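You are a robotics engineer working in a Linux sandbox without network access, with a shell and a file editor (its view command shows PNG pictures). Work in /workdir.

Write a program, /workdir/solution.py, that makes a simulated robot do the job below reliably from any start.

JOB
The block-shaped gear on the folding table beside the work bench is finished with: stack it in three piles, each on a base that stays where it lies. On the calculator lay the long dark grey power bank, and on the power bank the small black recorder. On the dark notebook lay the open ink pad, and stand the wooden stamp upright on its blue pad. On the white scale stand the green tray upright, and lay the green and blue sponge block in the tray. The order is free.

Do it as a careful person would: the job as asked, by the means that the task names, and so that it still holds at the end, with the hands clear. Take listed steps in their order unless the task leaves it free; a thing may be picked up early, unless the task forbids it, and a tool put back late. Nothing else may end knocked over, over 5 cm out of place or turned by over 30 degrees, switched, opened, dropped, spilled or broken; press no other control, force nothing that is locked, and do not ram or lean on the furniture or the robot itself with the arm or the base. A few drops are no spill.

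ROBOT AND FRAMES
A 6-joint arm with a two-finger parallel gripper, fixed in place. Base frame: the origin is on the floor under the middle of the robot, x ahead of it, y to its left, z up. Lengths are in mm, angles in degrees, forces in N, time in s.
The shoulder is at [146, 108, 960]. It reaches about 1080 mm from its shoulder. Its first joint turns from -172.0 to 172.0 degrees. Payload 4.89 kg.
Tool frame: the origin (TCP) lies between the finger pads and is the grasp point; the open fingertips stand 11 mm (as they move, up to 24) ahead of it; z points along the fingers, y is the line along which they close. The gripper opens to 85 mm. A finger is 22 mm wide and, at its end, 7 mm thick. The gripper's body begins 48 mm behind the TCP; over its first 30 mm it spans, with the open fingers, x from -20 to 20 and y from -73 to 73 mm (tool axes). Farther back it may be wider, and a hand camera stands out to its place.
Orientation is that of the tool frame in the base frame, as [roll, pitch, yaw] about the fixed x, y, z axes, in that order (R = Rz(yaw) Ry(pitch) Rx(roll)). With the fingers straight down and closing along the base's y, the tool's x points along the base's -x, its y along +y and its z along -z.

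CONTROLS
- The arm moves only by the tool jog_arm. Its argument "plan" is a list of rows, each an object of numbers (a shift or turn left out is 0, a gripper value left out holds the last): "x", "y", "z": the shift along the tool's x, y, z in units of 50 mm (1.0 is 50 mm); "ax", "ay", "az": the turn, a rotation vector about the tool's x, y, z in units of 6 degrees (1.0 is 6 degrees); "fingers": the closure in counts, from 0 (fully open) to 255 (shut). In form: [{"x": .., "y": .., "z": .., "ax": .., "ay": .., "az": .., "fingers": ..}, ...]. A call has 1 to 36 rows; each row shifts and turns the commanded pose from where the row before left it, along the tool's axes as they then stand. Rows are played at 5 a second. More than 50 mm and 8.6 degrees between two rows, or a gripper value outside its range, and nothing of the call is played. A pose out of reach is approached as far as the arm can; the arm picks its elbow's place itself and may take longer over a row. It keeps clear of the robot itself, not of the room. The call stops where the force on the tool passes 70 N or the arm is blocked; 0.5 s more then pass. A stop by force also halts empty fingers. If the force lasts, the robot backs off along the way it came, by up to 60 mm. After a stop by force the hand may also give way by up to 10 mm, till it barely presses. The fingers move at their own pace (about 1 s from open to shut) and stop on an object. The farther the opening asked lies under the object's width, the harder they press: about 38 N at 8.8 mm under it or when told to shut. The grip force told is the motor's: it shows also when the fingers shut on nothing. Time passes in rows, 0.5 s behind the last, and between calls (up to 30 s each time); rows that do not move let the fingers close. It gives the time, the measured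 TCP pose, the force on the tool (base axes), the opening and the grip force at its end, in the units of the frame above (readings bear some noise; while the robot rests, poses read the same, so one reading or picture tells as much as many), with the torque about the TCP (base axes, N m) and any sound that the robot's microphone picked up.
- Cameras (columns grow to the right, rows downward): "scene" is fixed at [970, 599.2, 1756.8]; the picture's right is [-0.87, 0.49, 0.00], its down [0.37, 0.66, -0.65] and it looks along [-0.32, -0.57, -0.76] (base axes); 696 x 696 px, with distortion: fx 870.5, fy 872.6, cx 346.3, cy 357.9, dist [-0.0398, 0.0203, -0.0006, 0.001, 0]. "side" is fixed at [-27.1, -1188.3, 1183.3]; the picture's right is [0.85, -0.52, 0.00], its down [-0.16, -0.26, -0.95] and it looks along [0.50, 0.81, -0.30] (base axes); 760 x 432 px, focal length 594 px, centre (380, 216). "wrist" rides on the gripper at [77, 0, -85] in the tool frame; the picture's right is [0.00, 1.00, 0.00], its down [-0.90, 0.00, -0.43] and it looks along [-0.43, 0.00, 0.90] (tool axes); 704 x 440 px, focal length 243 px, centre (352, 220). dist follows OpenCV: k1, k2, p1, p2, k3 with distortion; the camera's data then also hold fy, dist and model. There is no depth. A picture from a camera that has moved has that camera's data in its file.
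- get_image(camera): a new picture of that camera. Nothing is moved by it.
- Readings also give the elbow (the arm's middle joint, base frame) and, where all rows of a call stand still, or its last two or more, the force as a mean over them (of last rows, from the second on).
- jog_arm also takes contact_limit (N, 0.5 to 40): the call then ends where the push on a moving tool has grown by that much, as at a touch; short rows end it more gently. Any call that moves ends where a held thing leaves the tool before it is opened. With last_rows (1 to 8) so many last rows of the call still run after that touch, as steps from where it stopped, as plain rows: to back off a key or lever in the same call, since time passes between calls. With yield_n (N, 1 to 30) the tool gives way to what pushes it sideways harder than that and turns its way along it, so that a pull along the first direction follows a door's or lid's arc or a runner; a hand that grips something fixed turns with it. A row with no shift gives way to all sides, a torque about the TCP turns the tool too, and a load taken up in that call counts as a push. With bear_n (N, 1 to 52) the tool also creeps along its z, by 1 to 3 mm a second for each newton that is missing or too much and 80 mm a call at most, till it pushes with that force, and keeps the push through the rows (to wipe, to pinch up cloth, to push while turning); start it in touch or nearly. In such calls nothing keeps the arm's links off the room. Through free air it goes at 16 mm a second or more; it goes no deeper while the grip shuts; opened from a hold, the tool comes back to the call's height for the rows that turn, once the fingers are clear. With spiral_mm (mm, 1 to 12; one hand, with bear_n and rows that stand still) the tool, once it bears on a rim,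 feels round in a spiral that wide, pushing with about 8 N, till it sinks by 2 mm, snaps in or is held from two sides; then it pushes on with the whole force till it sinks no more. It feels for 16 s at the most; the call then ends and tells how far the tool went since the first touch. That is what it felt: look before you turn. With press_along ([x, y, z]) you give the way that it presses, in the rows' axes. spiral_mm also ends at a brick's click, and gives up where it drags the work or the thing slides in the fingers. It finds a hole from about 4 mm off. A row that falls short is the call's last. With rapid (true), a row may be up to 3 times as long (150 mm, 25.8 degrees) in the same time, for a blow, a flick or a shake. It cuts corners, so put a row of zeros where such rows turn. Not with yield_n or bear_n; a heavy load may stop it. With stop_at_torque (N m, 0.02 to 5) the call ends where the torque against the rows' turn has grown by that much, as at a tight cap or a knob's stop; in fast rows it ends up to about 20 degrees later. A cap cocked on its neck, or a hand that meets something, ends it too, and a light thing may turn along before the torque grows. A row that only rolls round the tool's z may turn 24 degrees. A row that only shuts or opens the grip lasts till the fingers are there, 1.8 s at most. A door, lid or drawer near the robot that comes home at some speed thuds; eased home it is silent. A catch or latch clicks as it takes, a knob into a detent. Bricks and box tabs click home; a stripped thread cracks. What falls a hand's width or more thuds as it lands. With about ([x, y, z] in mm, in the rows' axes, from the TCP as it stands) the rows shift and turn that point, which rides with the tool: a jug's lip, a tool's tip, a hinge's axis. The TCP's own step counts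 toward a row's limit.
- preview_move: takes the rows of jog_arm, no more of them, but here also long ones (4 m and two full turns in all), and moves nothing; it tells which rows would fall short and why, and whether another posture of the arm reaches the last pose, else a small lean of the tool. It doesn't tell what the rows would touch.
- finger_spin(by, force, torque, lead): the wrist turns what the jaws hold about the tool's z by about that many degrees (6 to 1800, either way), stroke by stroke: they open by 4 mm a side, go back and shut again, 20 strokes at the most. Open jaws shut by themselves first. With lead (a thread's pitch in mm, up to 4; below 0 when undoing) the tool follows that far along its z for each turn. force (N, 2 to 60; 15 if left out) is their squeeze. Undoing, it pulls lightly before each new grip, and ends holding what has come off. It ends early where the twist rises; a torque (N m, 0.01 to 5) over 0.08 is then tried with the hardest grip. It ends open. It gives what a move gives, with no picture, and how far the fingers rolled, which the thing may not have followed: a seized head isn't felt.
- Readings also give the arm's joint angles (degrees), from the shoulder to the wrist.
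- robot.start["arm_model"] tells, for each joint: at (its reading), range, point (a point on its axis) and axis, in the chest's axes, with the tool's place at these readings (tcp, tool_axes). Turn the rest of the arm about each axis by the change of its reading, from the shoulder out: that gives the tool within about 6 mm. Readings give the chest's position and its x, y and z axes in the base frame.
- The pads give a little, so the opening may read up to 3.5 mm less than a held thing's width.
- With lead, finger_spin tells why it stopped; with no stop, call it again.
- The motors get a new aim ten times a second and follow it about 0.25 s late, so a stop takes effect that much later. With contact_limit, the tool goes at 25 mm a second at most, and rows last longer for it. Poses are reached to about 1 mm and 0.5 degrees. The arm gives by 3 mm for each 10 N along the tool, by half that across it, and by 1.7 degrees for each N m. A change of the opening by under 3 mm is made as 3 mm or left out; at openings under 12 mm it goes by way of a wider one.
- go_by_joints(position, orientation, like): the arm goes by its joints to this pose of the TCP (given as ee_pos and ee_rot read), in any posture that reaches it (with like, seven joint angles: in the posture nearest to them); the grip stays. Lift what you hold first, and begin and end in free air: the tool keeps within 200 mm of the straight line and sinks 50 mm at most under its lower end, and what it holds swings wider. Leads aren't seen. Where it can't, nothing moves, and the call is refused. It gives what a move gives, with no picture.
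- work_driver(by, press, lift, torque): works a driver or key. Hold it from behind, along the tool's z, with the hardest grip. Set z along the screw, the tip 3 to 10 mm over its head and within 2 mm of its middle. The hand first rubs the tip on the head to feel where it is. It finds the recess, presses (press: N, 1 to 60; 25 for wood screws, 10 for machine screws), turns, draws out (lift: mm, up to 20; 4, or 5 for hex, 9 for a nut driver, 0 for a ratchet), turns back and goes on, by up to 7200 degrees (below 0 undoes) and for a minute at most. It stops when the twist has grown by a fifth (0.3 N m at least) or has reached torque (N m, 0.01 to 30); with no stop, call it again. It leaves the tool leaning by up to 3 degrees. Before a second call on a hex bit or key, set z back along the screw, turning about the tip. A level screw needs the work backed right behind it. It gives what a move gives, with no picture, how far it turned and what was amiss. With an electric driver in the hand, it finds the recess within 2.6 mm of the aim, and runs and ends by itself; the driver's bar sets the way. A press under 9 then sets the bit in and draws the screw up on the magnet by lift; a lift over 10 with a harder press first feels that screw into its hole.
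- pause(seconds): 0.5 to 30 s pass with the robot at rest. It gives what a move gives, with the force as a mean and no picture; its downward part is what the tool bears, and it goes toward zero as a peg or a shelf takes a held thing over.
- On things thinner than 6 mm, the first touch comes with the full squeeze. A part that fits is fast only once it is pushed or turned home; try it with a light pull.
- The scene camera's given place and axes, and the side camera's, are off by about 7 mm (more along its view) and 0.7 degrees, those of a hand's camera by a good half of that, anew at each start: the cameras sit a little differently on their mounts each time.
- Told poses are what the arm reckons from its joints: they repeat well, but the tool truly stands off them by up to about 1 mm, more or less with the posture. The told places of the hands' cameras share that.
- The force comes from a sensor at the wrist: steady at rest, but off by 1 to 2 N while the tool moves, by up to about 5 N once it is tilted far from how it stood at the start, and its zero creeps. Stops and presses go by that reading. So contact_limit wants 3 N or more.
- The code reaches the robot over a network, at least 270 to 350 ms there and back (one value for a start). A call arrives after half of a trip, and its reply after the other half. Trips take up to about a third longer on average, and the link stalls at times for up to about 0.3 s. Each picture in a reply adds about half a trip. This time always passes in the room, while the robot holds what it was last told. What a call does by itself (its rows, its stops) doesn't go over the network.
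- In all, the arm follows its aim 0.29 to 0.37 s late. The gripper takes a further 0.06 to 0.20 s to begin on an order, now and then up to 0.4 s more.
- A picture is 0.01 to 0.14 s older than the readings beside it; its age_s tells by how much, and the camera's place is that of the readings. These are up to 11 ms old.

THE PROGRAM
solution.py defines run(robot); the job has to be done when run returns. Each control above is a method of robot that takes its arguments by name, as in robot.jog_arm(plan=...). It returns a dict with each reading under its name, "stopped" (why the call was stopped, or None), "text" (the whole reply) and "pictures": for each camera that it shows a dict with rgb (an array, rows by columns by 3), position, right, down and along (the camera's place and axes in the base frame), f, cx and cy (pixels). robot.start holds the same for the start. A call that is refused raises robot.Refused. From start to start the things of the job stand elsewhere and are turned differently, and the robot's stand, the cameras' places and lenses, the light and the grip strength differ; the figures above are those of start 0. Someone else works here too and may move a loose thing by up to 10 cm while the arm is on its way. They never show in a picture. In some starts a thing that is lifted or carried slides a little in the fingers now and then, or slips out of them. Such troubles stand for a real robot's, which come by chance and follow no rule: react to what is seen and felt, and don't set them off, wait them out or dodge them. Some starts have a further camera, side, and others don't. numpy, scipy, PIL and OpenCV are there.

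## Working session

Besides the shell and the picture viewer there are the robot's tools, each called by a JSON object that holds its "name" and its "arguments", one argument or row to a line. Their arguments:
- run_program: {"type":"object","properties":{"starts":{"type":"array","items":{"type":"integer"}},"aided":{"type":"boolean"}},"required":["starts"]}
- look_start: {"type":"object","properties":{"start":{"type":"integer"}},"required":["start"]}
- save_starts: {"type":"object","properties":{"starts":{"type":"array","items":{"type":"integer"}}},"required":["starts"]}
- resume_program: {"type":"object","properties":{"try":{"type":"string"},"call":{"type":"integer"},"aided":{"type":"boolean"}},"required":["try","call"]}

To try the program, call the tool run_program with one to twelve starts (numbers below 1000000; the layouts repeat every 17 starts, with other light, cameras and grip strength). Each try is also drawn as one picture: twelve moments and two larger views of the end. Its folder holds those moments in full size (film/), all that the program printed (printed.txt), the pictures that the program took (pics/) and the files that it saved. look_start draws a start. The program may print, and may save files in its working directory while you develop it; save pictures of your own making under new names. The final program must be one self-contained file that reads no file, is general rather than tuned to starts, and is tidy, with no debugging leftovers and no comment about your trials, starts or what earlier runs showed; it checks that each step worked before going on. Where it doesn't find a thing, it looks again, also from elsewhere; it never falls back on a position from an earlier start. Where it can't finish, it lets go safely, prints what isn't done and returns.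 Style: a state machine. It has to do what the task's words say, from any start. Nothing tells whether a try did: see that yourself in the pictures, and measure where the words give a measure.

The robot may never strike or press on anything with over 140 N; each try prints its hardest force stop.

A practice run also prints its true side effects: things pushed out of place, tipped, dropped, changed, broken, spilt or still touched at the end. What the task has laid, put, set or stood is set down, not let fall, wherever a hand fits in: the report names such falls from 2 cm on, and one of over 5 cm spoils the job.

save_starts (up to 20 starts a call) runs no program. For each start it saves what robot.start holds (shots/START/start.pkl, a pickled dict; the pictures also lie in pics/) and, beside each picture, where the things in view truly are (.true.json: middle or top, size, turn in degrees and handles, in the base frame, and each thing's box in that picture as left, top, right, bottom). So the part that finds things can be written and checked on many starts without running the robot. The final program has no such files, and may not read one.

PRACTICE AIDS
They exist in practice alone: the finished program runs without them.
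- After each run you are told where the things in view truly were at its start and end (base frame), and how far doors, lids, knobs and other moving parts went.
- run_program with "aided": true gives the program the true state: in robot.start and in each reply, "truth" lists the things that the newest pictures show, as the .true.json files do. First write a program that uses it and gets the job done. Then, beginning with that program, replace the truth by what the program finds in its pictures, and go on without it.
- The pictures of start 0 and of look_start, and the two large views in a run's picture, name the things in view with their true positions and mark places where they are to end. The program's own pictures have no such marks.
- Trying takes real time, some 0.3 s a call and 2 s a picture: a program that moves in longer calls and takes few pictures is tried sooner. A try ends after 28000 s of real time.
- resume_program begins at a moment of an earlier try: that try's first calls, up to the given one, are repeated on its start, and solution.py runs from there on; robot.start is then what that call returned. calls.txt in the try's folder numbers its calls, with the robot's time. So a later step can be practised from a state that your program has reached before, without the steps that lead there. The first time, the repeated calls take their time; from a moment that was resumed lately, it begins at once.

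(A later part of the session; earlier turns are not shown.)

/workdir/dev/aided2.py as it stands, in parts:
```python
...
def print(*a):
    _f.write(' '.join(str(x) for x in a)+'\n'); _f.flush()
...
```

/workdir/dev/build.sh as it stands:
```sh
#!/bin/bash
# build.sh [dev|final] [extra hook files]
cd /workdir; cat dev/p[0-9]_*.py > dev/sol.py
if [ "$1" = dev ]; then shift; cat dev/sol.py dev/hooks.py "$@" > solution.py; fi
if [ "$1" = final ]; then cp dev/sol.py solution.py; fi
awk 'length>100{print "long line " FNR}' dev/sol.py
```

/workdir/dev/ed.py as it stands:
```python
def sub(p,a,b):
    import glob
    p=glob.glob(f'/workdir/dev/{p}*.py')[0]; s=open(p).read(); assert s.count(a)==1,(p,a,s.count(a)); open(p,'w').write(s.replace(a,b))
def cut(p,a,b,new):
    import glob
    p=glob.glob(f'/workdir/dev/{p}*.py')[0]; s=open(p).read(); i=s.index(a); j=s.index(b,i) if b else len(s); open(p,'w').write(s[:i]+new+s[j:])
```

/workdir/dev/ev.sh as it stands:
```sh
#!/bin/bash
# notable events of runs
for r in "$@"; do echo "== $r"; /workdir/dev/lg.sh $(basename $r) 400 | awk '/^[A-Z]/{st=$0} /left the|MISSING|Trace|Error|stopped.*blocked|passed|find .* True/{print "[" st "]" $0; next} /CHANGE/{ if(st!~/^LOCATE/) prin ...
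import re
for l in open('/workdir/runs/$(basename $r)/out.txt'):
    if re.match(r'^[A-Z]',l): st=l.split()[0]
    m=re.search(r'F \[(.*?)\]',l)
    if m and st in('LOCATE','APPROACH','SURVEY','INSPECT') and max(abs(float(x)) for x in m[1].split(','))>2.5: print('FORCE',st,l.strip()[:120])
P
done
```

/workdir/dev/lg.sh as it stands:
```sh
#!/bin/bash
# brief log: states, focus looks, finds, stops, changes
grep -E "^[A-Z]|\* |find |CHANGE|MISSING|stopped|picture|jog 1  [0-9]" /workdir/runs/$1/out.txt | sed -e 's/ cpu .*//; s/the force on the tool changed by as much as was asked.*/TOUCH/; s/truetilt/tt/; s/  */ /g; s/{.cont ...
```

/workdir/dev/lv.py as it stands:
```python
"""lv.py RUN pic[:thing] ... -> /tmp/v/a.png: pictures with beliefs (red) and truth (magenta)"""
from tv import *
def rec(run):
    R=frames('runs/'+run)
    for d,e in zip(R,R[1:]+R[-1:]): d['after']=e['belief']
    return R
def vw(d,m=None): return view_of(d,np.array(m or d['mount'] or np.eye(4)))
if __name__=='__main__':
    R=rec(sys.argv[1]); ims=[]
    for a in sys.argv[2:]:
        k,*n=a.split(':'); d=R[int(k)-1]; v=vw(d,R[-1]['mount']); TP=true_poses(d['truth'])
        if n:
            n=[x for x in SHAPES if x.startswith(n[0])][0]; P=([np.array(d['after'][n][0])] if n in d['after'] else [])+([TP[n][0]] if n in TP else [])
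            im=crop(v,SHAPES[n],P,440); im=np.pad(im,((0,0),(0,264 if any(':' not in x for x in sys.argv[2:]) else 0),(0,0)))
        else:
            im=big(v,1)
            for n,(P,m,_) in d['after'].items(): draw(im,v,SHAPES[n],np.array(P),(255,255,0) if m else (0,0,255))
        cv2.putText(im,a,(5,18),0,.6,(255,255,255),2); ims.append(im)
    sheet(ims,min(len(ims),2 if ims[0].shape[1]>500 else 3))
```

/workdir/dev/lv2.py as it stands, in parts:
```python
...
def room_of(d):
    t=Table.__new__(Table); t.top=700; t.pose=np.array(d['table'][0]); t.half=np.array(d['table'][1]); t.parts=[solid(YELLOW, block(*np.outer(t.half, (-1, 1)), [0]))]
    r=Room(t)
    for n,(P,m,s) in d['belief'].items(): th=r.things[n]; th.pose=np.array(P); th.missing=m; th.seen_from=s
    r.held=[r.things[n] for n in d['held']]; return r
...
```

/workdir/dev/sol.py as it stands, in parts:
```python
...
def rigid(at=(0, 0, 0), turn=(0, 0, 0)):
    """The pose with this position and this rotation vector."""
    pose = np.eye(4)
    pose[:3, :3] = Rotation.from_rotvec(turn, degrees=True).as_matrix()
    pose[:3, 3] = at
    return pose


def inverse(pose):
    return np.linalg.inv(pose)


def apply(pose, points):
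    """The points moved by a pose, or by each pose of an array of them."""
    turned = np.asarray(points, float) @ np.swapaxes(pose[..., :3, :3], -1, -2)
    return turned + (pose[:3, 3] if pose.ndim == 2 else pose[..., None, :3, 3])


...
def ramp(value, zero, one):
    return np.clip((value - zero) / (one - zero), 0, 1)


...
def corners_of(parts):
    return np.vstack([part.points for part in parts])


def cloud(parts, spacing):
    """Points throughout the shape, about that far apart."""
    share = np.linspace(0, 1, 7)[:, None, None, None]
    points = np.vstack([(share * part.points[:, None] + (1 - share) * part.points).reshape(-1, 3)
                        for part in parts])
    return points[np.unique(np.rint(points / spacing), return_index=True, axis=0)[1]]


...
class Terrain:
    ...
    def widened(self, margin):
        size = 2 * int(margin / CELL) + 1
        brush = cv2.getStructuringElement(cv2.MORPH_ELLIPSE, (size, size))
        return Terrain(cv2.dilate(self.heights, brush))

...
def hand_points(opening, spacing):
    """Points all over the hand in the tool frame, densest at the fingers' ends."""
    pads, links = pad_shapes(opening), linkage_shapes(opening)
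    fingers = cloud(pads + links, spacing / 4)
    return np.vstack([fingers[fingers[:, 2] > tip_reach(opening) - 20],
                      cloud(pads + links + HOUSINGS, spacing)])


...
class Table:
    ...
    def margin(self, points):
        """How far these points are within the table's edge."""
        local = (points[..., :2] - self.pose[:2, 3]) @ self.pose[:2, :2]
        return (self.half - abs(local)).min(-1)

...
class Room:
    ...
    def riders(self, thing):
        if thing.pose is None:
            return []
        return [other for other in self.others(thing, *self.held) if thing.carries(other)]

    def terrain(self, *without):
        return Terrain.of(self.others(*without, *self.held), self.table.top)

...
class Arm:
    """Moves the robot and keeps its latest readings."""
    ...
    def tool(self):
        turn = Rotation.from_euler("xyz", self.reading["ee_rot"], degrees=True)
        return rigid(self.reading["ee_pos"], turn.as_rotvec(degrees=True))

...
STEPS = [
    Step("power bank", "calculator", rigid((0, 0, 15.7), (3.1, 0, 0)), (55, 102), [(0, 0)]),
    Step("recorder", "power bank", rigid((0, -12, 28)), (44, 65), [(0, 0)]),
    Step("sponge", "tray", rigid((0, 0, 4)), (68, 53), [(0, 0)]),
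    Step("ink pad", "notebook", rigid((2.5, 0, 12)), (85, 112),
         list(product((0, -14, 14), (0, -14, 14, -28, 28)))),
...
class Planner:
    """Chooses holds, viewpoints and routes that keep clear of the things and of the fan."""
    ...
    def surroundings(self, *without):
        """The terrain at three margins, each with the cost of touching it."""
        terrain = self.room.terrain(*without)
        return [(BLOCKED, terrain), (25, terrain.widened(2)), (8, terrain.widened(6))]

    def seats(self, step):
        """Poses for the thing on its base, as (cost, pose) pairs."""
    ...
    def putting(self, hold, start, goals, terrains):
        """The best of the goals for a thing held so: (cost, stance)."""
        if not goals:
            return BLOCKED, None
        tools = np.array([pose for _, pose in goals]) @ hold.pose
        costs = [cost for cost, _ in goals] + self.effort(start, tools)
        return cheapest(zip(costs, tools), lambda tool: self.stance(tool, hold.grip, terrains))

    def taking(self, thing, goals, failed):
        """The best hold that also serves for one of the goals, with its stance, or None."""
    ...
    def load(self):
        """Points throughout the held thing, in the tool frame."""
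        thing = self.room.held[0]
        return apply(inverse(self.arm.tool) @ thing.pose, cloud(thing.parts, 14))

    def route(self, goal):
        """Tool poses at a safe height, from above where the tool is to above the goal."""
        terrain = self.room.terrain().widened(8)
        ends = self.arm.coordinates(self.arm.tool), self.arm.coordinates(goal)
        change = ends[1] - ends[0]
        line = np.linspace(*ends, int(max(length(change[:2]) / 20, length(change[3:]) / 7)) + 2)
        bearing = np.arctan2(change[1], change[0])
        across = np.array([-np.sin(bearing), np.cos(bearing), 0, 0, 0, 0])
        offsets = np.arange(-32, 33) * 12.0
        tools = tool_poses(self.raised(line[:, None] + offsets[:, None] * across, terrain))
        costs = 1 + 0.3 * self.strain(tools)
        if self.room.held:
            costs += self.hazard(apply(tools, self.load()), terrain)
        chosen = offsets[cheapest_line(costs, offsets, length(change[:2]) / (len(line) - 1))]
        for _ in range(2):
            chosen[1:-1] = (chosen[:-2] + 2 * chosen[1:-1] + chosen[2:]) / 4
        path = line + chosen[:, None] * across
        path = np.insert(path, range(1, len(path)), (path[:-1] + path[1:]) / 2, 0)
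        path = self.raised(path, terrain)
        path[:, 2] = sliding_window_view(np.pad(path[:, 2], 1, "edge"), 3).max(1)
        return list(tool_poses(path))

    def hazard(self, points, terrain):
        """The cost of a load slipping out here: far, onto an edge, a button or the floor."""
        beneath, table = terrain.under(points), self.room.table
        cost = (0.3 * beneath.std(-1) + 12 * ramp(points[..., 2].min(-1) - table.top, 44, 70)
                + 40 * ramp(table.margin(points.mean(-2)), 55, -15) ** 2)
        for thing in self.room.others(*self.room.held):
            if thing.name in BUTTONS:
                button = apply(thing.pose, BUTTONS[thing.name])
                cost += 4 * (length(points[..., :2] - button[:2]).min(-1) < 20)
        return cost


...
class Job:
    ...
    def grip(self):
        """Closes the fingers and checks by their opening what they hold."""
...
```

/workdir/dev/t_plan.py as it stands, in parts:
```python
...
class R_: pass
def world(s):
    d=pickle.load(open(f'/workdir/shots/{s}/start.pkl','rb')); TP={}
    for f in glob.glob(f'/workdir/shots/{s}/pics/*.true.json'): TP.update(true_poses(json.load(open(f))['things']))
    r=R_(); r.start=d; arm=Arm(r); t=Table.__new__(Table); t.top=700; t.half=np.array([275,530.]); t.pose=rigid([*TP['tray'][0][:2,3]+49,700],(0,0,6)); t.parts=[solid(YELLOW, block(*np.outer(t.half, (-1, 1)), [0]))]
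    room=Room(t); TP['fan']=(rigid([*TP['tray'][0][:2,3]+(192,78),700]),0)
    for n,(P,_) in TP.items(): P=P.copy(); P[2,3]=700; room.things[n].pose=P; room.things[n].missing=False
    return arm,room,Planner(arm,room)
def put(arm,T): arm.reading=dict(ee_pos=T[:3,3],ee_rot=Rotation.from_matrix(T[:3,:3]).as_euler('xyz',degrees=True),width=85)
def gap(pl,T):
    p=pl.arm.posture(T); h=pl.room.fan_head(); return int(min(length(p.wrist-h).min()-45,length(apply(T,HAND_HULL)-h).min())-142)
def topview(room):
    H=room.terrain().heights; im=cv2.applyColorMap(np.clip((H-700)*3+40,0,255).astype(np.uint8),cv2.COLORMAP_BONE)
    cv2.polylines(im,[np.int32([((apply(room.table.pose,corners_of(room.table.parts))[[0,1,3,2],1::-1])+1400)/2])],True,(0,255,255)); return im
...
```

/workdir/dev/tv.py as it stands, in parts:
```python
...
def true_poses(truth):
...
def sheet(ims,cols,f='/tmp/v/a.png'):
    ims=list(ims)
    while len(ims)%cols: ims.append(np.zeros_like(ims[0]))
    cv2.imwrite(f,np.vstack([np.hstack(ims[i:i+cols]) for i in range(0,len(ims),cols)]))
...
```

```bash
cd /workdir; dev/ev.sh runs/009_start{1,6,9,12,13,16,28}
```

```text
== runs/009_start1
SURVEY None None
END {'power bank': 1, 'recorder': 1, 'sponge': 1, 'ink pad': 1, 'stamp': 1, 'tray': 1} {} [137, 40]
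== runs/009_start6
SURVEY None None
[CARRY tray scale] CHANGE power bank [741, -98, 730] -> [739, -75, 731] 3
[CARRY tray scale] CHANGE small recorder [740, -113, 758] -> [735, -90, 760] 3
[APPROACH power bank calculator] CHANGE small recorder [624, -100, 744] -> [625, -100, 715] 0
END {'power bank': 3, 'recorder': 2, 'sponge': 1, 'ink pad': 1, 'stamp': 1, 'tray': 1} {} [190, 53]
== runs/009_start9
SURVEY None None
END {'power bank': 1, 'recorder': 1, 'sponge': 1, 'ink pad': 1, 'stamp': 1, 'tray': 1} {} [136, 40]
== runs/009_start12
SURVEY None None
END {'power bank': 1, 'recorder': 1, 'sponge': 1, 'ink pad': 1, 'stamp': 1, 'tray': 1} {} [141, 42]
== runs/009_start13
SURVEY None None
[APPROACH power bank calculator] CHANGE power bank [626, 1, 714] -> [647, -22, 714] 0
END {'power bank': 1, 'recorder': 1, 'sponge': 1, 'ink pad': 1, 'stamp': 1, 'tray': 1} {} [140, 41]
== runs/009_start16
SURVEY None None
END {'power bank': 1, 'recorder': 1, 'sponge': 1, 'ink pad': 1, 'stamp': 1, 'tray': 1} {} [136, 40]
== runs/009_start28
SURVEY None None
[CARRY ink pad notebook] #77 jog 33 [663.6, -414.2, 763] [179.8, 0.5, 164] F [1.3, 0.2, -0.4] w 62.0 0.0 t 164.9 stopped in row 8: the held thing left the tool; the commanded pose is now the
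[LOCATE ink pad notebook] find ink pad True 1 0.79 at [690, -406, 700] tilt 0 err [-2.5, -0.4, 0.5] yaw 0.1 tt 0
[LOCATE ink pad notebook] find ink pad True 2 0.76 at [690, -406, 700] tilt 0 err [-2.1, -0, 0.5] yaw 0.0 tt 0
END {'power bank': 1, 'recorder': 1, 'sponge': 1, 'ink pad': 2, 'stamp': 1, 'tray': 1} {} [151, 43]
```

View /workdir/runs/009_start13/film.png

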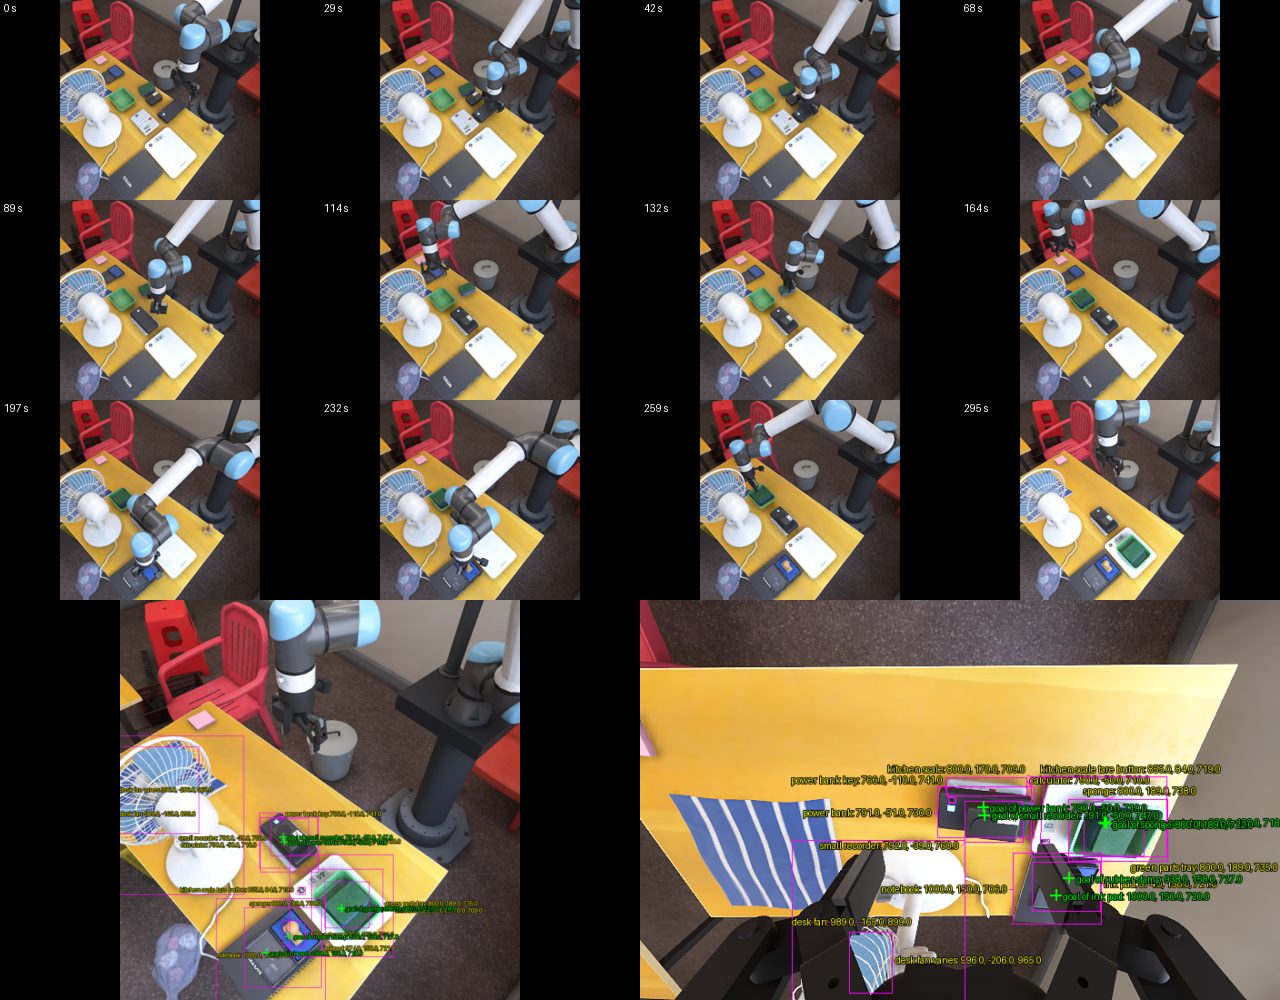

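```bash
cd /workdir; awk '/^APPROACH tray/{p=1} p' runs/009_start6/out.txt | head -75 | sed -e 's/the force on the tool changed by as much as was asked.*/TOUCH/' | cut -c1-190
```

```text
APPROACH tray scale cpu 21
       taking tray ([69.2, -0.0, 42.3], [749.9, -371.5, 742.3, -0.3, 10.0, -0.0], 16)
    #110 jog 12   [749.9, -377.9, 814.4] [169.9, -0.1, 179.6] F [0.2, 0.9, 0.8] w 85.2 0.0 t 221.9  
    #111 jog 4 {'contact_limit': 8}  [750.3, -377.8, 777.3] [170.1, 0.0, 179.6] F [0.5, 0.7, 0.0] w 85.2 0.1 t 224.4  
    #112 picture 33
       * tray 0.73/0.91   at [751.0, -301.0, 700.0] tilt 0 err [1.0, -0.8, 0.5] yaw -0.5 truetilt 0 from 179
         sponge 0.39/0.94 0.46/0.93  at [749.0, -300.0, 704.0] tilt 0 err [1.2, -0.8, -0.5] yaw nan truetilt None from 177
       taking tray ([69.2, -0.0, 42.3], [750.4, -370.0, 742.3, -0.5, 10.0, -0.1], 16)
    #113 jog 1  207 [750.3, -377.7, 777.3] [170.1, 0.0, 179.6] F [0.6, 1.1, -0.1] w 15.9 0.1 t 227.6  
    #114 jog 1   [750.1, -375.2, 776.3] [170.1, 0.0, 179.6] F [0.1, 0.7, -0.1] w 15.9 0.2 t 228.8  
REACH tray scale cpu 21
    #115 jog 10 {'contact_limit': 6}  [750.2, -371.1, 742.9] [170.1, 0.0, 179.6] F [0.3, 0.6, 0.2] w 15.9 0.1 t 231.8  
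    #116 picture 34
       * tray 0.58/0.85 0.58/0.85  at [751.0, -301.0, 700.0] tilt 0 err [0.7, -0.7, 0.5] yaw -0.6 truetilt 0 from 151
GRIP tray scale cpu 21
    #117 jog 1  255 [750.2, -371.2, 743.0] [170.1, 0.0, 179.6] F [-0.1, 0.9, 0.3] w 2.7 23.4 t 234.2  
CARRY tray scale cpu 21
    #118 jog 3   [750.0, -371.0, 763.2] [170.2, 0.0, 179.6] F [0.1, 1.0, -1.4] w 2.7 23.2 t 236.1  
    #119 jog 17   [602.4, -51.0, 771.7] [169.7, 0.0, 179.5] F [0.2, 0.9, -0.5] w 2.7 23.9 t 240.5  
    CHANGE power bank [741.0, -98.0, 730.0] -> [739.0, -75.0, 731.0] 3
    CHANGE small recorder [740.0, -113.0, 758.0] -> [735.0, -90.0, 760.0] 3
    #120 picture 35
      held tray at [603.0, 18.0, 730.0] tilt 0 err [0.0, -0.6, 0.2] yaw -0.5 truetilt 0
      held sponge at [602.0, 19.0, 734.0] tilt 0 err [0.5, 0.2, -0.8] yaw nan truetilt None
    #121 jog 9   [751.4, 67.4, 781.3] [170.1, 0.2, 180.0] F [0.0, 0.8, -0.9] w 2.7 23.7 t 244.1  
    #122 picture 36
      held tray at [752.0, 137.0, 739.0] tilt 0 err [0.5, -1.4, 0.3] yaw -0.0 truetilt 0
      held sponge at [750.0, 137.0, 743.0] tilt 0 err [1.0, -0.5, 0.3] yaw nan truetilt None
         scale 0.42/0.60 0.58/0.60  at [752.0, 119.0, 700.0] tilt 0 err [2.2, -1.3, 0.0] from 233
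SET_DOWN tray scale cpu 22
    #123 jog 25 {'contact_limit': 4}  [751.2, 67.7, 760.9] [170.1, 0.1, 180.0] F [-0.1, 1.7, 1.3] w 2.7 23.9 t 248.6 stopped in row 14: TOUCH
RELEASE tray scale cpu 22
    #124 jog 1  177 [751.2, 67.7, 760.9] [170.1, 0.2, 180.0] F [-0.2, 1.8, 0.3] w 26.1 0.0 t 250.2  
    #125 jog 4   [751.0, 61.4, 795.1] [170.1, 0.2, 180.0] F [0.1, 1.1, -0.2] w 26.1 0.1 t 252.1  
LOCATE tray scale cpu 22
    #126 jog 2   [751.2, 61.7, 822.0] [170.1, 0.2, 180.0] F [0.4, 1.2, -0.4] w 26.1 0.0 t 253.6  
    #127 jog 3   [780.4, 144.1, 886.2] [180.0, -0.1, -165.2] F [-0.8, 1.2, -0.1] w 26.1 0.0 t 255.2  
    #128 jog 1  0 [780.6, 144.3, 886.2] [179.9, 0.0, -164.9] F [-0.9, 1.0, 0.5] w 85.2 0.2 t 257.1  
    CHANGE green parts tray [751.0, 138.0, 756.0] -> [751.0, 138.0, 735.0] 0
    CHANGE sponge [749.0, 138.0, 758.0] -> [748.0, 143.0, 738.0] None
    #129 picture 37
       * tray 0.73/1.00   at [753.0, 139.0, 718.0] tilt 0 err [2.1, 0.6, 0.5] yaw -0.3 truetilt 0 from 232
         sponge 0.29/1.00 0.52/1.00  at [751.0, 144.0, 722.0] tilt 0 err [3.2, 0.8, -0.5] yaw nan truetilt None from 230
         power bank 0.15/0.56 0.37/0.51  at [742.0, -97.0, 716.0] tilt 3 err [1.2, -20.5, -1.3] yaw 16.9 truetilt 3 from 323
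         scale 0.65/0.87 0.79/0.93  at [752.0, 119.0, 700.0] tilt 0 err [2.2, -1.3, 0.0] from 233
         notebook 0.69/0.55 0.70/0.55  at [952.0, 95.0, 700.0] tilt 0 err [1.7, -5.3, -0.0] yaw -0.5 truetilt 0 from 205
INSPECT tray scale cpu 23
LOCATE power bank scale cpu 23
    #130 jog 11   [741.3, -68.1, 880.7] [179.7, 0.1, -90.0] F [-0.3, 1.1, -0.1] w 85.2 0.0 t 261.4  
    #131 picture 38
       * power bank 0.24/0.78 0.46/0.69  at [743.0, -77.0, 716.0] tilt 3 err [2.0, -0.3, -0.5] yaw 2.3 truetilt 3 from 236
         recorder 0.42/1.00 0.70/1.00  at [737.0, -90.0, 744.0] tilt 3 err [0.4, 1.1, -1.1] yaw -0.4 truetilt 3 from 205
APPROACH recorder None cpu 23
       taking recorder ([-0.0, -0.0, 26.1], [736.3, -91.4, 770.0, 72.6, 2.4, -0.6], 76)
    #132 jog 3   [737.0, -91.0, 818.0] [-179.9, 2.4, -107.6] F [0.1, 1.3, 0.2] w 84.9 0.1 t 264.6  
    #133 jog 2 {'contact_limit': 8}  [736.0, -91.7, 805.5] [-179.9, 2.4, -107.5] F [-0.4, 1.0, 0.3] w 85.2 0.1 t 266.1  
    #134 picture 39
       * recorder 0.65/1.00 0.47/1.00  at [737.0, -91.0, 744.0] tilt 3 err [1.2, 0.6, -1.1] yaw -1.2 truetilt 3 from 143
         power bank 0.26/0.63 0.41/0.56  at [743.0, -77.0, 716.0] tilt 3 err [2.0, -0.3, -0.5] yaw 2.3 truetilt 3 from 236
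       taking recorder ([-0.0, -0.0, 26.1], [737.0, -91.9, 770.0, 71.8, 2.4, -0.7], 76)
    #135 jog 1  27 [736.3, -91.8, 805.6] [179.6, 2.4, -107.6] F [-0.4, 1.1, 0.1] w 75.9 0.1 t 268.6  
    #136 jog 1   [737.3, -91.2, 805.6] [-179.9, 2.4, -108.1] F [-0.3, 1.2, 0.3] w 75.9 0.0 t 269.9  
REACH recorder None cpu 24
    #137 jog 11 {'contact_limit': 6}  [737.0, -92.2, 770.1] [-179.9, 2.8, -108.0] F [0.4, 1.6, 0.5] w 75.9 0.1 t 273.1  
    #138 picture 40
       * recorder 0.64/0.98 0.47/0.97  at [736.0, -91.0, 744.0] tilt 3 err [0.3, 0.3, -1.1] yaw -0.4 truetilt 3 from 114
GRIP recorder None cpu 24
    #139 jog 1  105 [737.0, -92.1, 770.4] [-179.9, 2.9, -108.0] F [0.4, 1.6, 0.8] w 60.3 27.5 t 275.4  
CARRY recorder None cpu 24
    #140 jog 2   [736.7, -92.2, 783.7] [-179.9, 2.9, -108.0] F [-0.5, 1.7, -1.7] w 60.3 27.3 t 277.3  
    #141 jog 6   [624.7, -100.1, 754.4] [-179.9, -0.4, -130.2] F [-0.3, 1.0, -1.3] w 60.3 27.8 t 279.5  
    #142 picture 41
      held recorder at [625.0, -100.0, 728.0] tilt 0 err [0.7, -0.2, -0.7] yaw -0.2 truetilt 1
SET_DOWN recorder None cpu 25
    #143 jog 19 {'contact_limit': 4}  [625.4, -100.1, 726.2] [-179.7, -0.2, -130.1] F [0.1, 0.9, 0.5] w 60.3 27.2 t 285.2 stopped in row 19: TOUCH
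```

```bash
cd /workdir; cat dev/t_replay.py | head -50; cat dev/t_plan.py | head -70; ls runs/009_start6 runs/009_start6/film; sed -n 115,124p runs/009_start6/calls.txt | cut -c1-300
```

```text
from lv2 import *
import re,collections
def focus_cases(run):
    out=[];k=0
    for l in open(f'/workdir/runs/{run}/out.txt'):
        m=re.search(r'picture (\d+)',l)
        if m: k=int(m[1])
        m=re.match(r'\s+\* ([a-z ]+?) \d',l)
        if m: out.append((k,m[1]))
    return out
def perr(n,P,T):
    c=np.array([2.5,0,0]) if n=='notebook' else np.zeros(3)
    return length((apply(P,c)-apply(T,c))[:2]), abs(error(n,T,P)[3]+90)%180-90
if __name__=='__main__':
    os.chdir('/workdir'); St=collections.defaultdict(list)
    for run in sys.argv[1:]:
        R=rec(run)
        for k,n in focus_cases(run):
            d=R[k-1]; T=true_poses(d['truth']).get(n)
            if T is None or n not in d['belief']: continue
            r=room_of(d); th=r.things[n]
            if perr(n,th.pose,T[0])[0]>16 or abs(th.pose[2,3]-T[0][2,3])>8: continue
            v=vw(d); r.update(v,th); e,y=perr(n,th.pose,T[0]); f=r.judge(th,th.pose,[v],FLAT,())
            St[n].append((e,abs(y),f.support))
            if e>4 or abs(y)>5 or th.missing: print(run,k,n,round(e,1),round(y,1),f'{f.support:.2f}/{f.share:.2f}',th.missing)
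    for n,a in St.items(): a=np.array(a); print(f'{n:11}',len(a),'err',a[:,0].mean().round(1),a[:,0].max().round(1),'yaw',a[:,1].max().round(1),'support',np.percentile(a[:,2],[0,10,50]).round(2))
from tv import *
import time
class R_: pass
def world(s):
    d=pickle.load(open(f'/workdir/shots/{s}/start.pkl','rb')); TP={}
    for f in glob.glob(f'/workdir/shots/{s}/pics/*.true.json'): TP.update(true_poses(json.load(open(f))['things']))
    r=R_(); r.start=d; arm=Arm(r); t=Table.__new__(Table); t.top=700; t.half=np.array([275,530.]); t.pose=rigid([*TP['tray'][0][:2,3]+49,700],(0,0,6)); t.parts=[solid(YELLOW, block(*np.outer(t.half, (-1, 1)), [0]))]
    room=Room(t); TP['fan']=(rigid([*TP['tray'][0][:2,3]+(192,78),700]),0)
    for n,(P,_) in TP.items(): P=P.copy(); P[2,3]=700; room.things[n].pose=P; room.things[n].missing=False
    return arm,room,Planner(arm,room)
def put(arm,T): arm.reading=dict(ee_pos=T[:3,3],ee_rot=Rotation.from_matrix(T[:3,:3]).as_euler('xyz',degrees=True),width=85)
def gap(pl,T):
    p=pl.arm.posture(T); h=pl.room.fan_head(); return int(min(length(p.wrist-h).min()-45,length(apply(T,HAND_HULL)-h).min())-142)
def topview(room):
    H=room.terrain().heights; im=cv2.applyColorMap(np.clip((H-700)*3+40,0,255).astype(np.uint8),cv2.COLORMAP_BONE)
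    cv2.polylines(im,[np.int32([((apply(room.table.pose,corners_of(room.table.parts))[[0,1,3,2],1::-1])+1400)/2])],True,(0,255,255)); return im
if __name__=='__main__':
  ims=[]
  for s in map(int,sys.argv[1:]):
    arm,room,pl=world(s); out=[]; t0=time.time(); im=topview(room)
    for k,st in enumerate(STEPS):
        th=room.things[st.thing]; goals=pl.seats(st); r=pl.taking(th,goals,[])
        if r is None: out.append(st.thing+' NONE'); continue
        hold,stn=r; c1=pl.stance(stn.tool,hold.grip,pl.surroundings(th))[0]; room.held=[th]+room.riders(th); put(arm,stn.tool); ters=pl.surroundings()
        c,g=pl.putting(hold,stn.tool,goals,ters); c2=pl.stance(g.tool,hold.grip,ters)[0]
        arm.reading['width']=hold.grip.width; path=pl.route(g.tool); P=np.array(path)@inverse(hold.pose)
        cv2.polylines(im,[np.int32((P[:,1::-1,3]+1400)/2)],False,[(0,0,255),(0,255,0),(255,0,0),(255,0,255),(0,165,255),(255,255,0)][k])
        out.append(f'{st.thing[:5]} c{c1:.0f}/{c2:.0f} t{180-tilt_of(stn.tool):.0f} r{arm.posture(g.tool).reach:.0f} g{min(gap(pl,stn.tool),gap(pl,g.tool))}/{min(gap(pl,T) for T in path)} z{P[:,2,3].max()-700:.0f}')
        D=g.tool@inverse(stn.tool)
        for h in room.held: h.pose=D@h.pose
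        room.held=[]; put(arm,g.tool)
    print(s,' | '.join(out),round(time.time()-t0,1))
    ims.append(cv2.addWeighted(im,.7,topview(room),.3,0)[900:1290,280:900])
  sheet(ims[:6],3)
runs/009_start6:
calls.txt
film
film.png
log.jsonl
out.txt
pics
printed.txt
solution.py

runs/009_start6/film:
00_0s.png
01_32s.png
02_53s.png
03_76s.png
04_95s.png
05_120s.png
06_144s.png
07_181s.png
08_215s.png
09_269s.png
10_317s.png
11_376s.png
115 231.8 s jog_arm
116 232.2 s get_image
117 234.2 s jog_arm
118 236.1 s jog_arm
119 240.5 s jog_arm
120 240.9 s get_image
121 244.1 s jog_arm
122 244.5 s get_image
123 248.6 s jog_arm
124 250.2 s jog_arm
```

```bash
cd /workdir/dev; cat lv2.py | head -30; cat > t_route.py <<'E'
from lv2 import *
import t_plan, pickle, matplotlib
from t_plan import put, R_
def setup(run,k,start):
    d=rec(run)[k-1]; room=room_of(d)
    r=R_(); r.start=pickle.load(open(f'/workdir/shots/{start%17}/start.pkl','rb')); arm=Arm(r)
    arm.reading=dict(ee_pos=d['pos'],ee_rot=d['rot'],width=d['width'])
    return d,arm,room,Planner(arm,room)
if __name__=='__main__':
    os.chdir('/workdir')
    d,arm,room,pl=setup('009_start6',34,6)
    th=room.things['tray']; room.held=[th]+room.riders(th); arm.reading['width']=2.7
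    goal=rigid((751.4,67.4,781.3),Rotation.from_euler('xyz',[170.1,.2,180],degrees=True).as_rotvec(degrees=True))
    path=pl.route(goal); ter=room.terrain()
    for T in path:
        L=apply(T,pl.load()); gaps=[ter.widened(m).gap(L) for m in (0,4,8,12,16,24)]
        print(np.round(T[:3,3]),np.round(gaps), round(ter.gap(apply(T,hand_points(3,12)))))
E
python t_route.py 2>&1 | tail -70
```

```text
"""lv2.py RUN pic:thing ... : backdrop + rim points coloured by edge strength at the TRUE-started fit"""
from lv import *
def room_of(d):
    t=Table.__new__(Table); t.top=700; t.pose=np.array(d['table'][0]); t.half=np.array(d['table'][1]); t.parts=[solid(YELLOW, block(*np.outer(t.half, (-1, 1)), [0]))]
    r=Room(t)
    for n,(P,m,s) in d['belief'].items(): th=r.things[n]; th.pose=np.array(P); th.missing=m; th.seen_from=s
    r.held=[r.things[n] for n in d['held']]; return r
if __name__=='__main__':
    ims=[]
    for a in sys.argv[1:]:
        if ':' not in a: R=rec(a); continue
        k,n=a.split(':'); d=R[int(k)-1]; v=vw(d); n=[x for x in SHAPES if x.startswith(n)][0]; r=room_of(d); th=r.things[n]
        P=th.pose.copy(); T=true_poses(d['truth']).get(n)
        if T: P[:2,3]=T[0][:2,3]
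        f=r.judge(th,P,[v],FLAT,(2,1)); S=r.sights(th,[v],apply(P,corners_of(th.parts))[:,2].max())[0]
        rim,sh=v.rim(th.parts,f.pose,S.backdrop); sp=v.pixels_for(1.5,P); o,s=v.edges(rim,1.5*sp); im=big(v,1); im[S.backdrop==HIDDEN]=im[S.backdrop==HIDDEN]//2+(0,0,60)
        for p,oo,ss,al,nn in zip(rim.pixels,o,s,rim.alike,rim.normals):
            q=ss*np.exp(-.5*(oo/sp)**2); cv2.circle(im,tuple(np.int32(np.rint(p)).tolist()),1 if al else 2,(255*int(al),int(min(255,q*400)),int(max(0,255-q*400))),-1)
        cv2.putText(im,f'{a} {f.support:.2f} {f.share:.2f}',(5,18),0,.6,(255,255,255),2); ims.append(im)
    sheet(ims,min(2,len(ims)))
Traceback (most recent call last):
  File "/workdir/dev/t_route.py", line 2, in <module>
    import t_plan, pickle, matplotlib
ModuleNotFoundError: No module named 'matplotlib'
```

```bash
cd /workdir/dev; sed -i 's/, matplotlib//' t_route.py; python t_route.py 2>&1 | tail -70
```

```text
[ 750. -371.  763.] [20. 20. 20. 20. 20. 20.] 38
[ 732. -361.  763.] [20. 20. 20. 20. 20. 20.] 38
[ 714. -351.  763.] [20. 20. 20. 20. 20. 20.] 38
[ 697. -341.  763.] [20. 20. 20. 20. 20.  6.] 38
[ 680. -331.  773.] [ 30.  30.  30.  27.  16. -10.] 47
[ 666. -321.  773.] [ 30.  24.  20.  -3.  -9. -10.] 47
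[ 651. -311.  773.] [ 28.  24.  23.   4.  -8. -10.] 47
[ 642. -301.  770.] [ 27.  27.  23.  16.  -8. -13.] 44
[ 632. -291.  768.] [ 25.  25.  25.  23.  13. -11.] 42
[ 625. -281.  763.] [20. 20. 20. 20. 19.  7.] 38
[ 618. -271.  763.] [20. 20. 20. 20. 20.  9.] 38
[ 613. -261.  763.] [20. 20. 20. 20. 20. 20.] 38
[ 607. -251.  763.] [20. 20. 20. 20. 20. 20.] 38
[ 603. -241.  763.] [20. 20. 20. 20. 20. 20.] 38
[ 599. -231.  763.] [20. 20. 20. 20. 20. 20.] 38
[ 597. -221.  763.] [20. 20. 20. 20. 20. 20.] 38
[ 595. -211.  763.] [20. 20. 20. 20. 20. 20.] 38
[ 595. -201.  763.] [20. 20. 20. 20. 20. 20.] 38
[ 595. -191.  763.] [20. 20. 20. 20. 20. 20.] 38
[ 595. -181.  763.] [20. 20. 20. 20. 20. 20.] 38
[ 595. -171.  763.] [20. 20. 20. 20. 20. 20.] 38
[ 595. -161.  763.] [20. 20. 20. 20. 20. 20.] 38
[ 595. -151.  763.] [20. 20. 20. 20. 20. 20.] 38
[ 595. -141.  763.] [20. 20. 20. 20. 20. 20.] 38
[ 595. -131.  763.] [20. 20. 20. 20. 20. 20.] 38
[ 595. -122.  763.] [20. 20. 20. 20. 20. 20.] 38
[ 595. -112.  763.] [20. 20. 20. 20. 20. 20.] 38
[ 595. -102.  763.] [20. 20. 20. 20. 20. 14.] 38
[595. -92. 763.] [20. 20. 20. 20. 20. 14.] 38
[595. -82. 763.] [20. 20. 20. 20. 20.  3.] 38
[596. -72. 763.] [20. 20. 20. 20. 20.  3.] 38
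[598. -62. 763.] [20. 20. 20. 20. 20.  3.] 38
[601. -52. 770.] [27. 27. 27. 27. 20.  9.] 44
[609. -42. 781.] [38. 38. 32. 20. 20. 20.] 56
[617. -32. 781.] [32. 20. 20. 20. 20. 20.] 56
[631. -22. 781.] [21. 21. 21. 21. 20. 20.] 56
[645. -12. 781.] [21. 21. 21. 20. 20.  6.] 56
[661.  -2. 781.] [21. 21. 21. 21. 20.  0.] 56
[678.   8. 781.] [21. 21. 21. 21. 21. 20.] 39
[692.  18. 782.] [21. 21. 21. 21. 21. 20.] 38
[707.  28. 782.] [21. 21. 20. 20. 20. 20.] 38
[719.  38. 782.] [20. 20. 20. 20. 20. 20.] 38
[730.  48. 782.] [20. 20. 20. 20. 20. 20.] 38
[741.  57. 782.] [20. 20. 20. 20. 20. 20.] 38
[751.  67. 782.] [20. 20. 20. 20. 20. 20.] 38
```

```bash
cd /workdir/dev; cat > /tmp/x.py <<'E'
import sys; sys.path.insert(0,'/workdir/dev')
from t_route import *
os.chdir('/workdir')
d,arm,room,pl=setup('009_start6',34,6)
th=room.things['tray']; room.held=[th]+room.riders(th); arm.reading['width']=2.7
goal=rigid((751.4,67.4,781.3),Rotation.from_euler('xyz',[170.1,.2,180],degrees=True).as_rotvec(degrees=True))
path=pl.route(goal); ter=room.terrain()
dense=apply(inverse(arm.tool)@th.pose,cloud(th.parts,2)); print(len(dense),len(pl.load()))
W={m:ter.widened(m) for m in (0,2,4,6,8,12)}
for T in path[2:12]:
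    L=apply(T,dense); print(np.round(T[:3,3]),np.round([W[m].gap(L) for m in W]))
for n in ('power bank','calculator'): print(n, room.things[n].pose[:3,3].round(1), true_poses(d['truth'])[n][0][:3,3].round(1) if n in true_poses(d['truth']) else '')
E
python /tmp/x.py
```

```text
9637 245
[ 714. -351.  763.] [20. 20. 20. 20. 20. 20.]
[ 697. -341.  763.] [20. 20. 20. 20. 20. 20.]
[ 680. -331.  773.] [30. 30. 30. 30. 30. 21.]
[ 666. -321.  773.] [27. 21. 16. 10.  5. -6.]
[ 651. -311.  773.] [26. 22. 15. 13.  5. -2.]
[ 642. -301.  770.] [27. 27. 25. 20. 14.  3.]
[ 632. -291.  768.] [25. 25. 25. 25. 25. 19.]
[ 625. -281.  763.] [20. 20. 20. 20. 20. 20.]
[ 618. -271.  763.] [20. 20. 20. 20. 20. 20.]
[ 613. -261.  763.] [20. 20. 20. 20. 20. 20.]
power bank [742.2 -96.8 715.8] [741. -98. 716.]
calculator [740.  -98.5 700. ] [ 740. -100.  700.]
```

```bash
cd /workdir/dev; python t_plan.py $(seq 0 16) > /tmp/plan_old.txt; python - <<'E'
from ed import *
sub('p6','terrain = self.room.terrain().widened(8)','terrain = self.room.terrain().widened(12)')
sub('p6','''        """The cost of a load slipping out here: far, onto an edge, a button or the floor."""''',
'''        """The cost of a load brushing past things here, or slipping out and landing badly."""''')
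sub('p6','''                + 40 * ramp(table.margin(points.mean(-2)), 55, -15) ** 2)
''','''                + 40 * ramp(table.margin(points.mean(-2)), 55, -15) ** 2
                + sum(3 * ramp(terrain.widened(more).gap(points), 8, 0) for more in (8, 16)))
''')
E
cd ..; bash dev/build.sh; cd dev; python t_plan.py $(seq 0 16) > /tmp/plan_new.txt; paste -d'\n' <(grep -oE '^[0-9]+|z[0-9]+' /tmp/plan_old.txt | paste - - - - - - -) <(grep -oE '^[0-9]+|z[0-9]+' /tmp/plan_new.txt | paste - - - - - - -) | paste - - | sed 's/\t/ /g'
```

```text
0 z47 z57 z50 z58 z44 z44 0 z48 z57 z50 z61 z44 z48
1 z48 z56 z48 z61 z44 z44 1 z48 z57 z48 z61 z44 z48
2 z48 z56 z52 z61 z44 z44 2 z48 z57 z52 z61 z44 z48
3 z47 z56 z56 z79 z44 z44 3 z47 z57 z56 z59 z44 z48
4 z47 z58 z52 z49 z44 z54 4 z47 z58 z52 z38 z44 z54
5 z48 z58 z49 z38 z44 z44 5 z48 z59 z49 z38 z44 z48
6 z47 z57 z51 z55 z44 z44 6 z47 z57 z51 z38 z44 z48
7 z47 z56 z51 z61 z44 z44 7 z47 z57 z51 z61 z44 z48
8 z47 z56 z50 z38 z44 z44 8 z48 z57 z50 z38 z44 z48
9 z47 z56 z48 z61 z44 z44 9 z48 z57 z48 z61 z44 z48
10 z47 z59 z51 z39 z44 z89 10 z48 z58 z51 z39 z44 z89
11 z47 z56 z49 z58 z44 z44 11 z47 z57 z49 z38 z44 z48
12 z47 z57 z53 z61 z44 z44 12 z47 z57 z53 z61 z44 z48
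13 z48 z58 z48 z59 z44 z44 13 z48 z59 z48 z38 z44 z48
14 z47 z56 z55 z55 z44 z44 14 z47 z57 z55 z38 z44 z48
15 z47 z56 z51 z61 z44 z44 15 z48 z57 z51 z61 z44 z48
16 z47 z58 z48 z89 z44 z44 16 z47 z58 z48 z89 z44 z48
```

```bash
cd /workdir/dev; python t_plan.py 0 1 10 16 >/dev/null; cat > /tmp/x.py <<'E'
import sys; sys.path.insert(0,'/workdir/dev')
from t_plan import *
ims=[]
for s,which in [(0,3),(1,3),(10,5),(16,3)]:
    arm,room,pl=world(s)
    for k,st in enumerate(STEPS):
        th=room.things[st.thing]; goals=pl.seats(st); hold,stn=pl.taking(th,goals,[])
        room.held=[th]+room.riders(th); put(arm,stn.tool); c,g=pl.putting(hold,stn.tool,goals,pl.surroundings())
        if k==which:
            arm.reading['width']=hold.grip.width; path=pl.route(g.tool); P=np.array(path)@inverse(hold.pose); im=cv2.resize(topview(room)[900:1290,330:880],None,fx=1.2,fy=1.2)
            for p in P[::2]:
                c=cv2.convexHull(np.int32(((apply(p,corners_of(th.parts))[:,1::-1]+1400)/2-(330,900))*1.2)); z=p[2,3]-700
                cv2.polylines(im,[c],True,(0,0,255) if z>50 else (0,200,0))
            print(s,np.round(P[:,2,3]-700).astype(int).tolist()); ims.append(im); break
        D=g.tool@inverse(stn.tool)
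        for h in room.held: h.pose=D@h.pose
        room.held=[]; put(arm,g.tool)
sheet(ims,2)
E
python /tmp/x.py
```

```text
0 [20, 20, 20, 20, 20, 20, 20, 20, 20, 20, 20, 20, 20, 20, 20, 20, 20, 20, 20, 20, 20, 20, 20, 20, 20, 20, 20, 20, 20, 20, 20, 20, 20, 20, 20, 20, 20, 20, 20, 20, 20, 20, 20, 20, 20, 20, 20, 20, 20, 38, 38, 38, 38, 38, 38, 38, 38, 38, 38, 38, 61, 61, 61, 61, 59, 38, 38, 38, 38, 38, 38, 38, 38, 32, 32]
1 [20, 48, 48, 48, 48, 20, 20, 20, 20, 20, 20, 20, 20, 20, 20, 20, 20, 20, 20, 20, 20, 20, 20, 20, 20, 20, 20, 20, 20, 20, 20, 20, 20, 20, 20, 20, 20, 20, 20, 20, 20, 38, 38, 38, 38, 38, 38, 38, 38, 38, 39, 61, 61, 61, 61, 61, 61, 61, 38, 38, 38, 38, 38, 38, 38]
10 [59, 61, 76, 89, 89, 89, 89, 89, 89, 61, 44, 26, 26, 26, 26, 26, 26, 26, 26, 26, 26, 26, 26, 26, 26, 26, 26, 26, 26, 26, 33, 44, 44, 44, 44, 44, 44, 44, 44, 44, 44, 44, 44, 44, 44]
16 [20, 20, 20, 20, 20, 20, 20, 20, 20, 20, 20, 20, 20, 20, 20, 20, 20, 20, 20, 20, 20, 20, 20, 20, 20, 20, 20, 20, 20, 20, 20, 20, 20, 20, 20, 20, 20, 20, 20, 20, 20, 20, 20, 20, 20, 20, 20, 20, 20, 20, 20, 20, 38, 38, 55, 61, 61, 89, 89, 89, 76, 61, 58, 38, 38, 38, 38, 38, 38, 38, 32]
```

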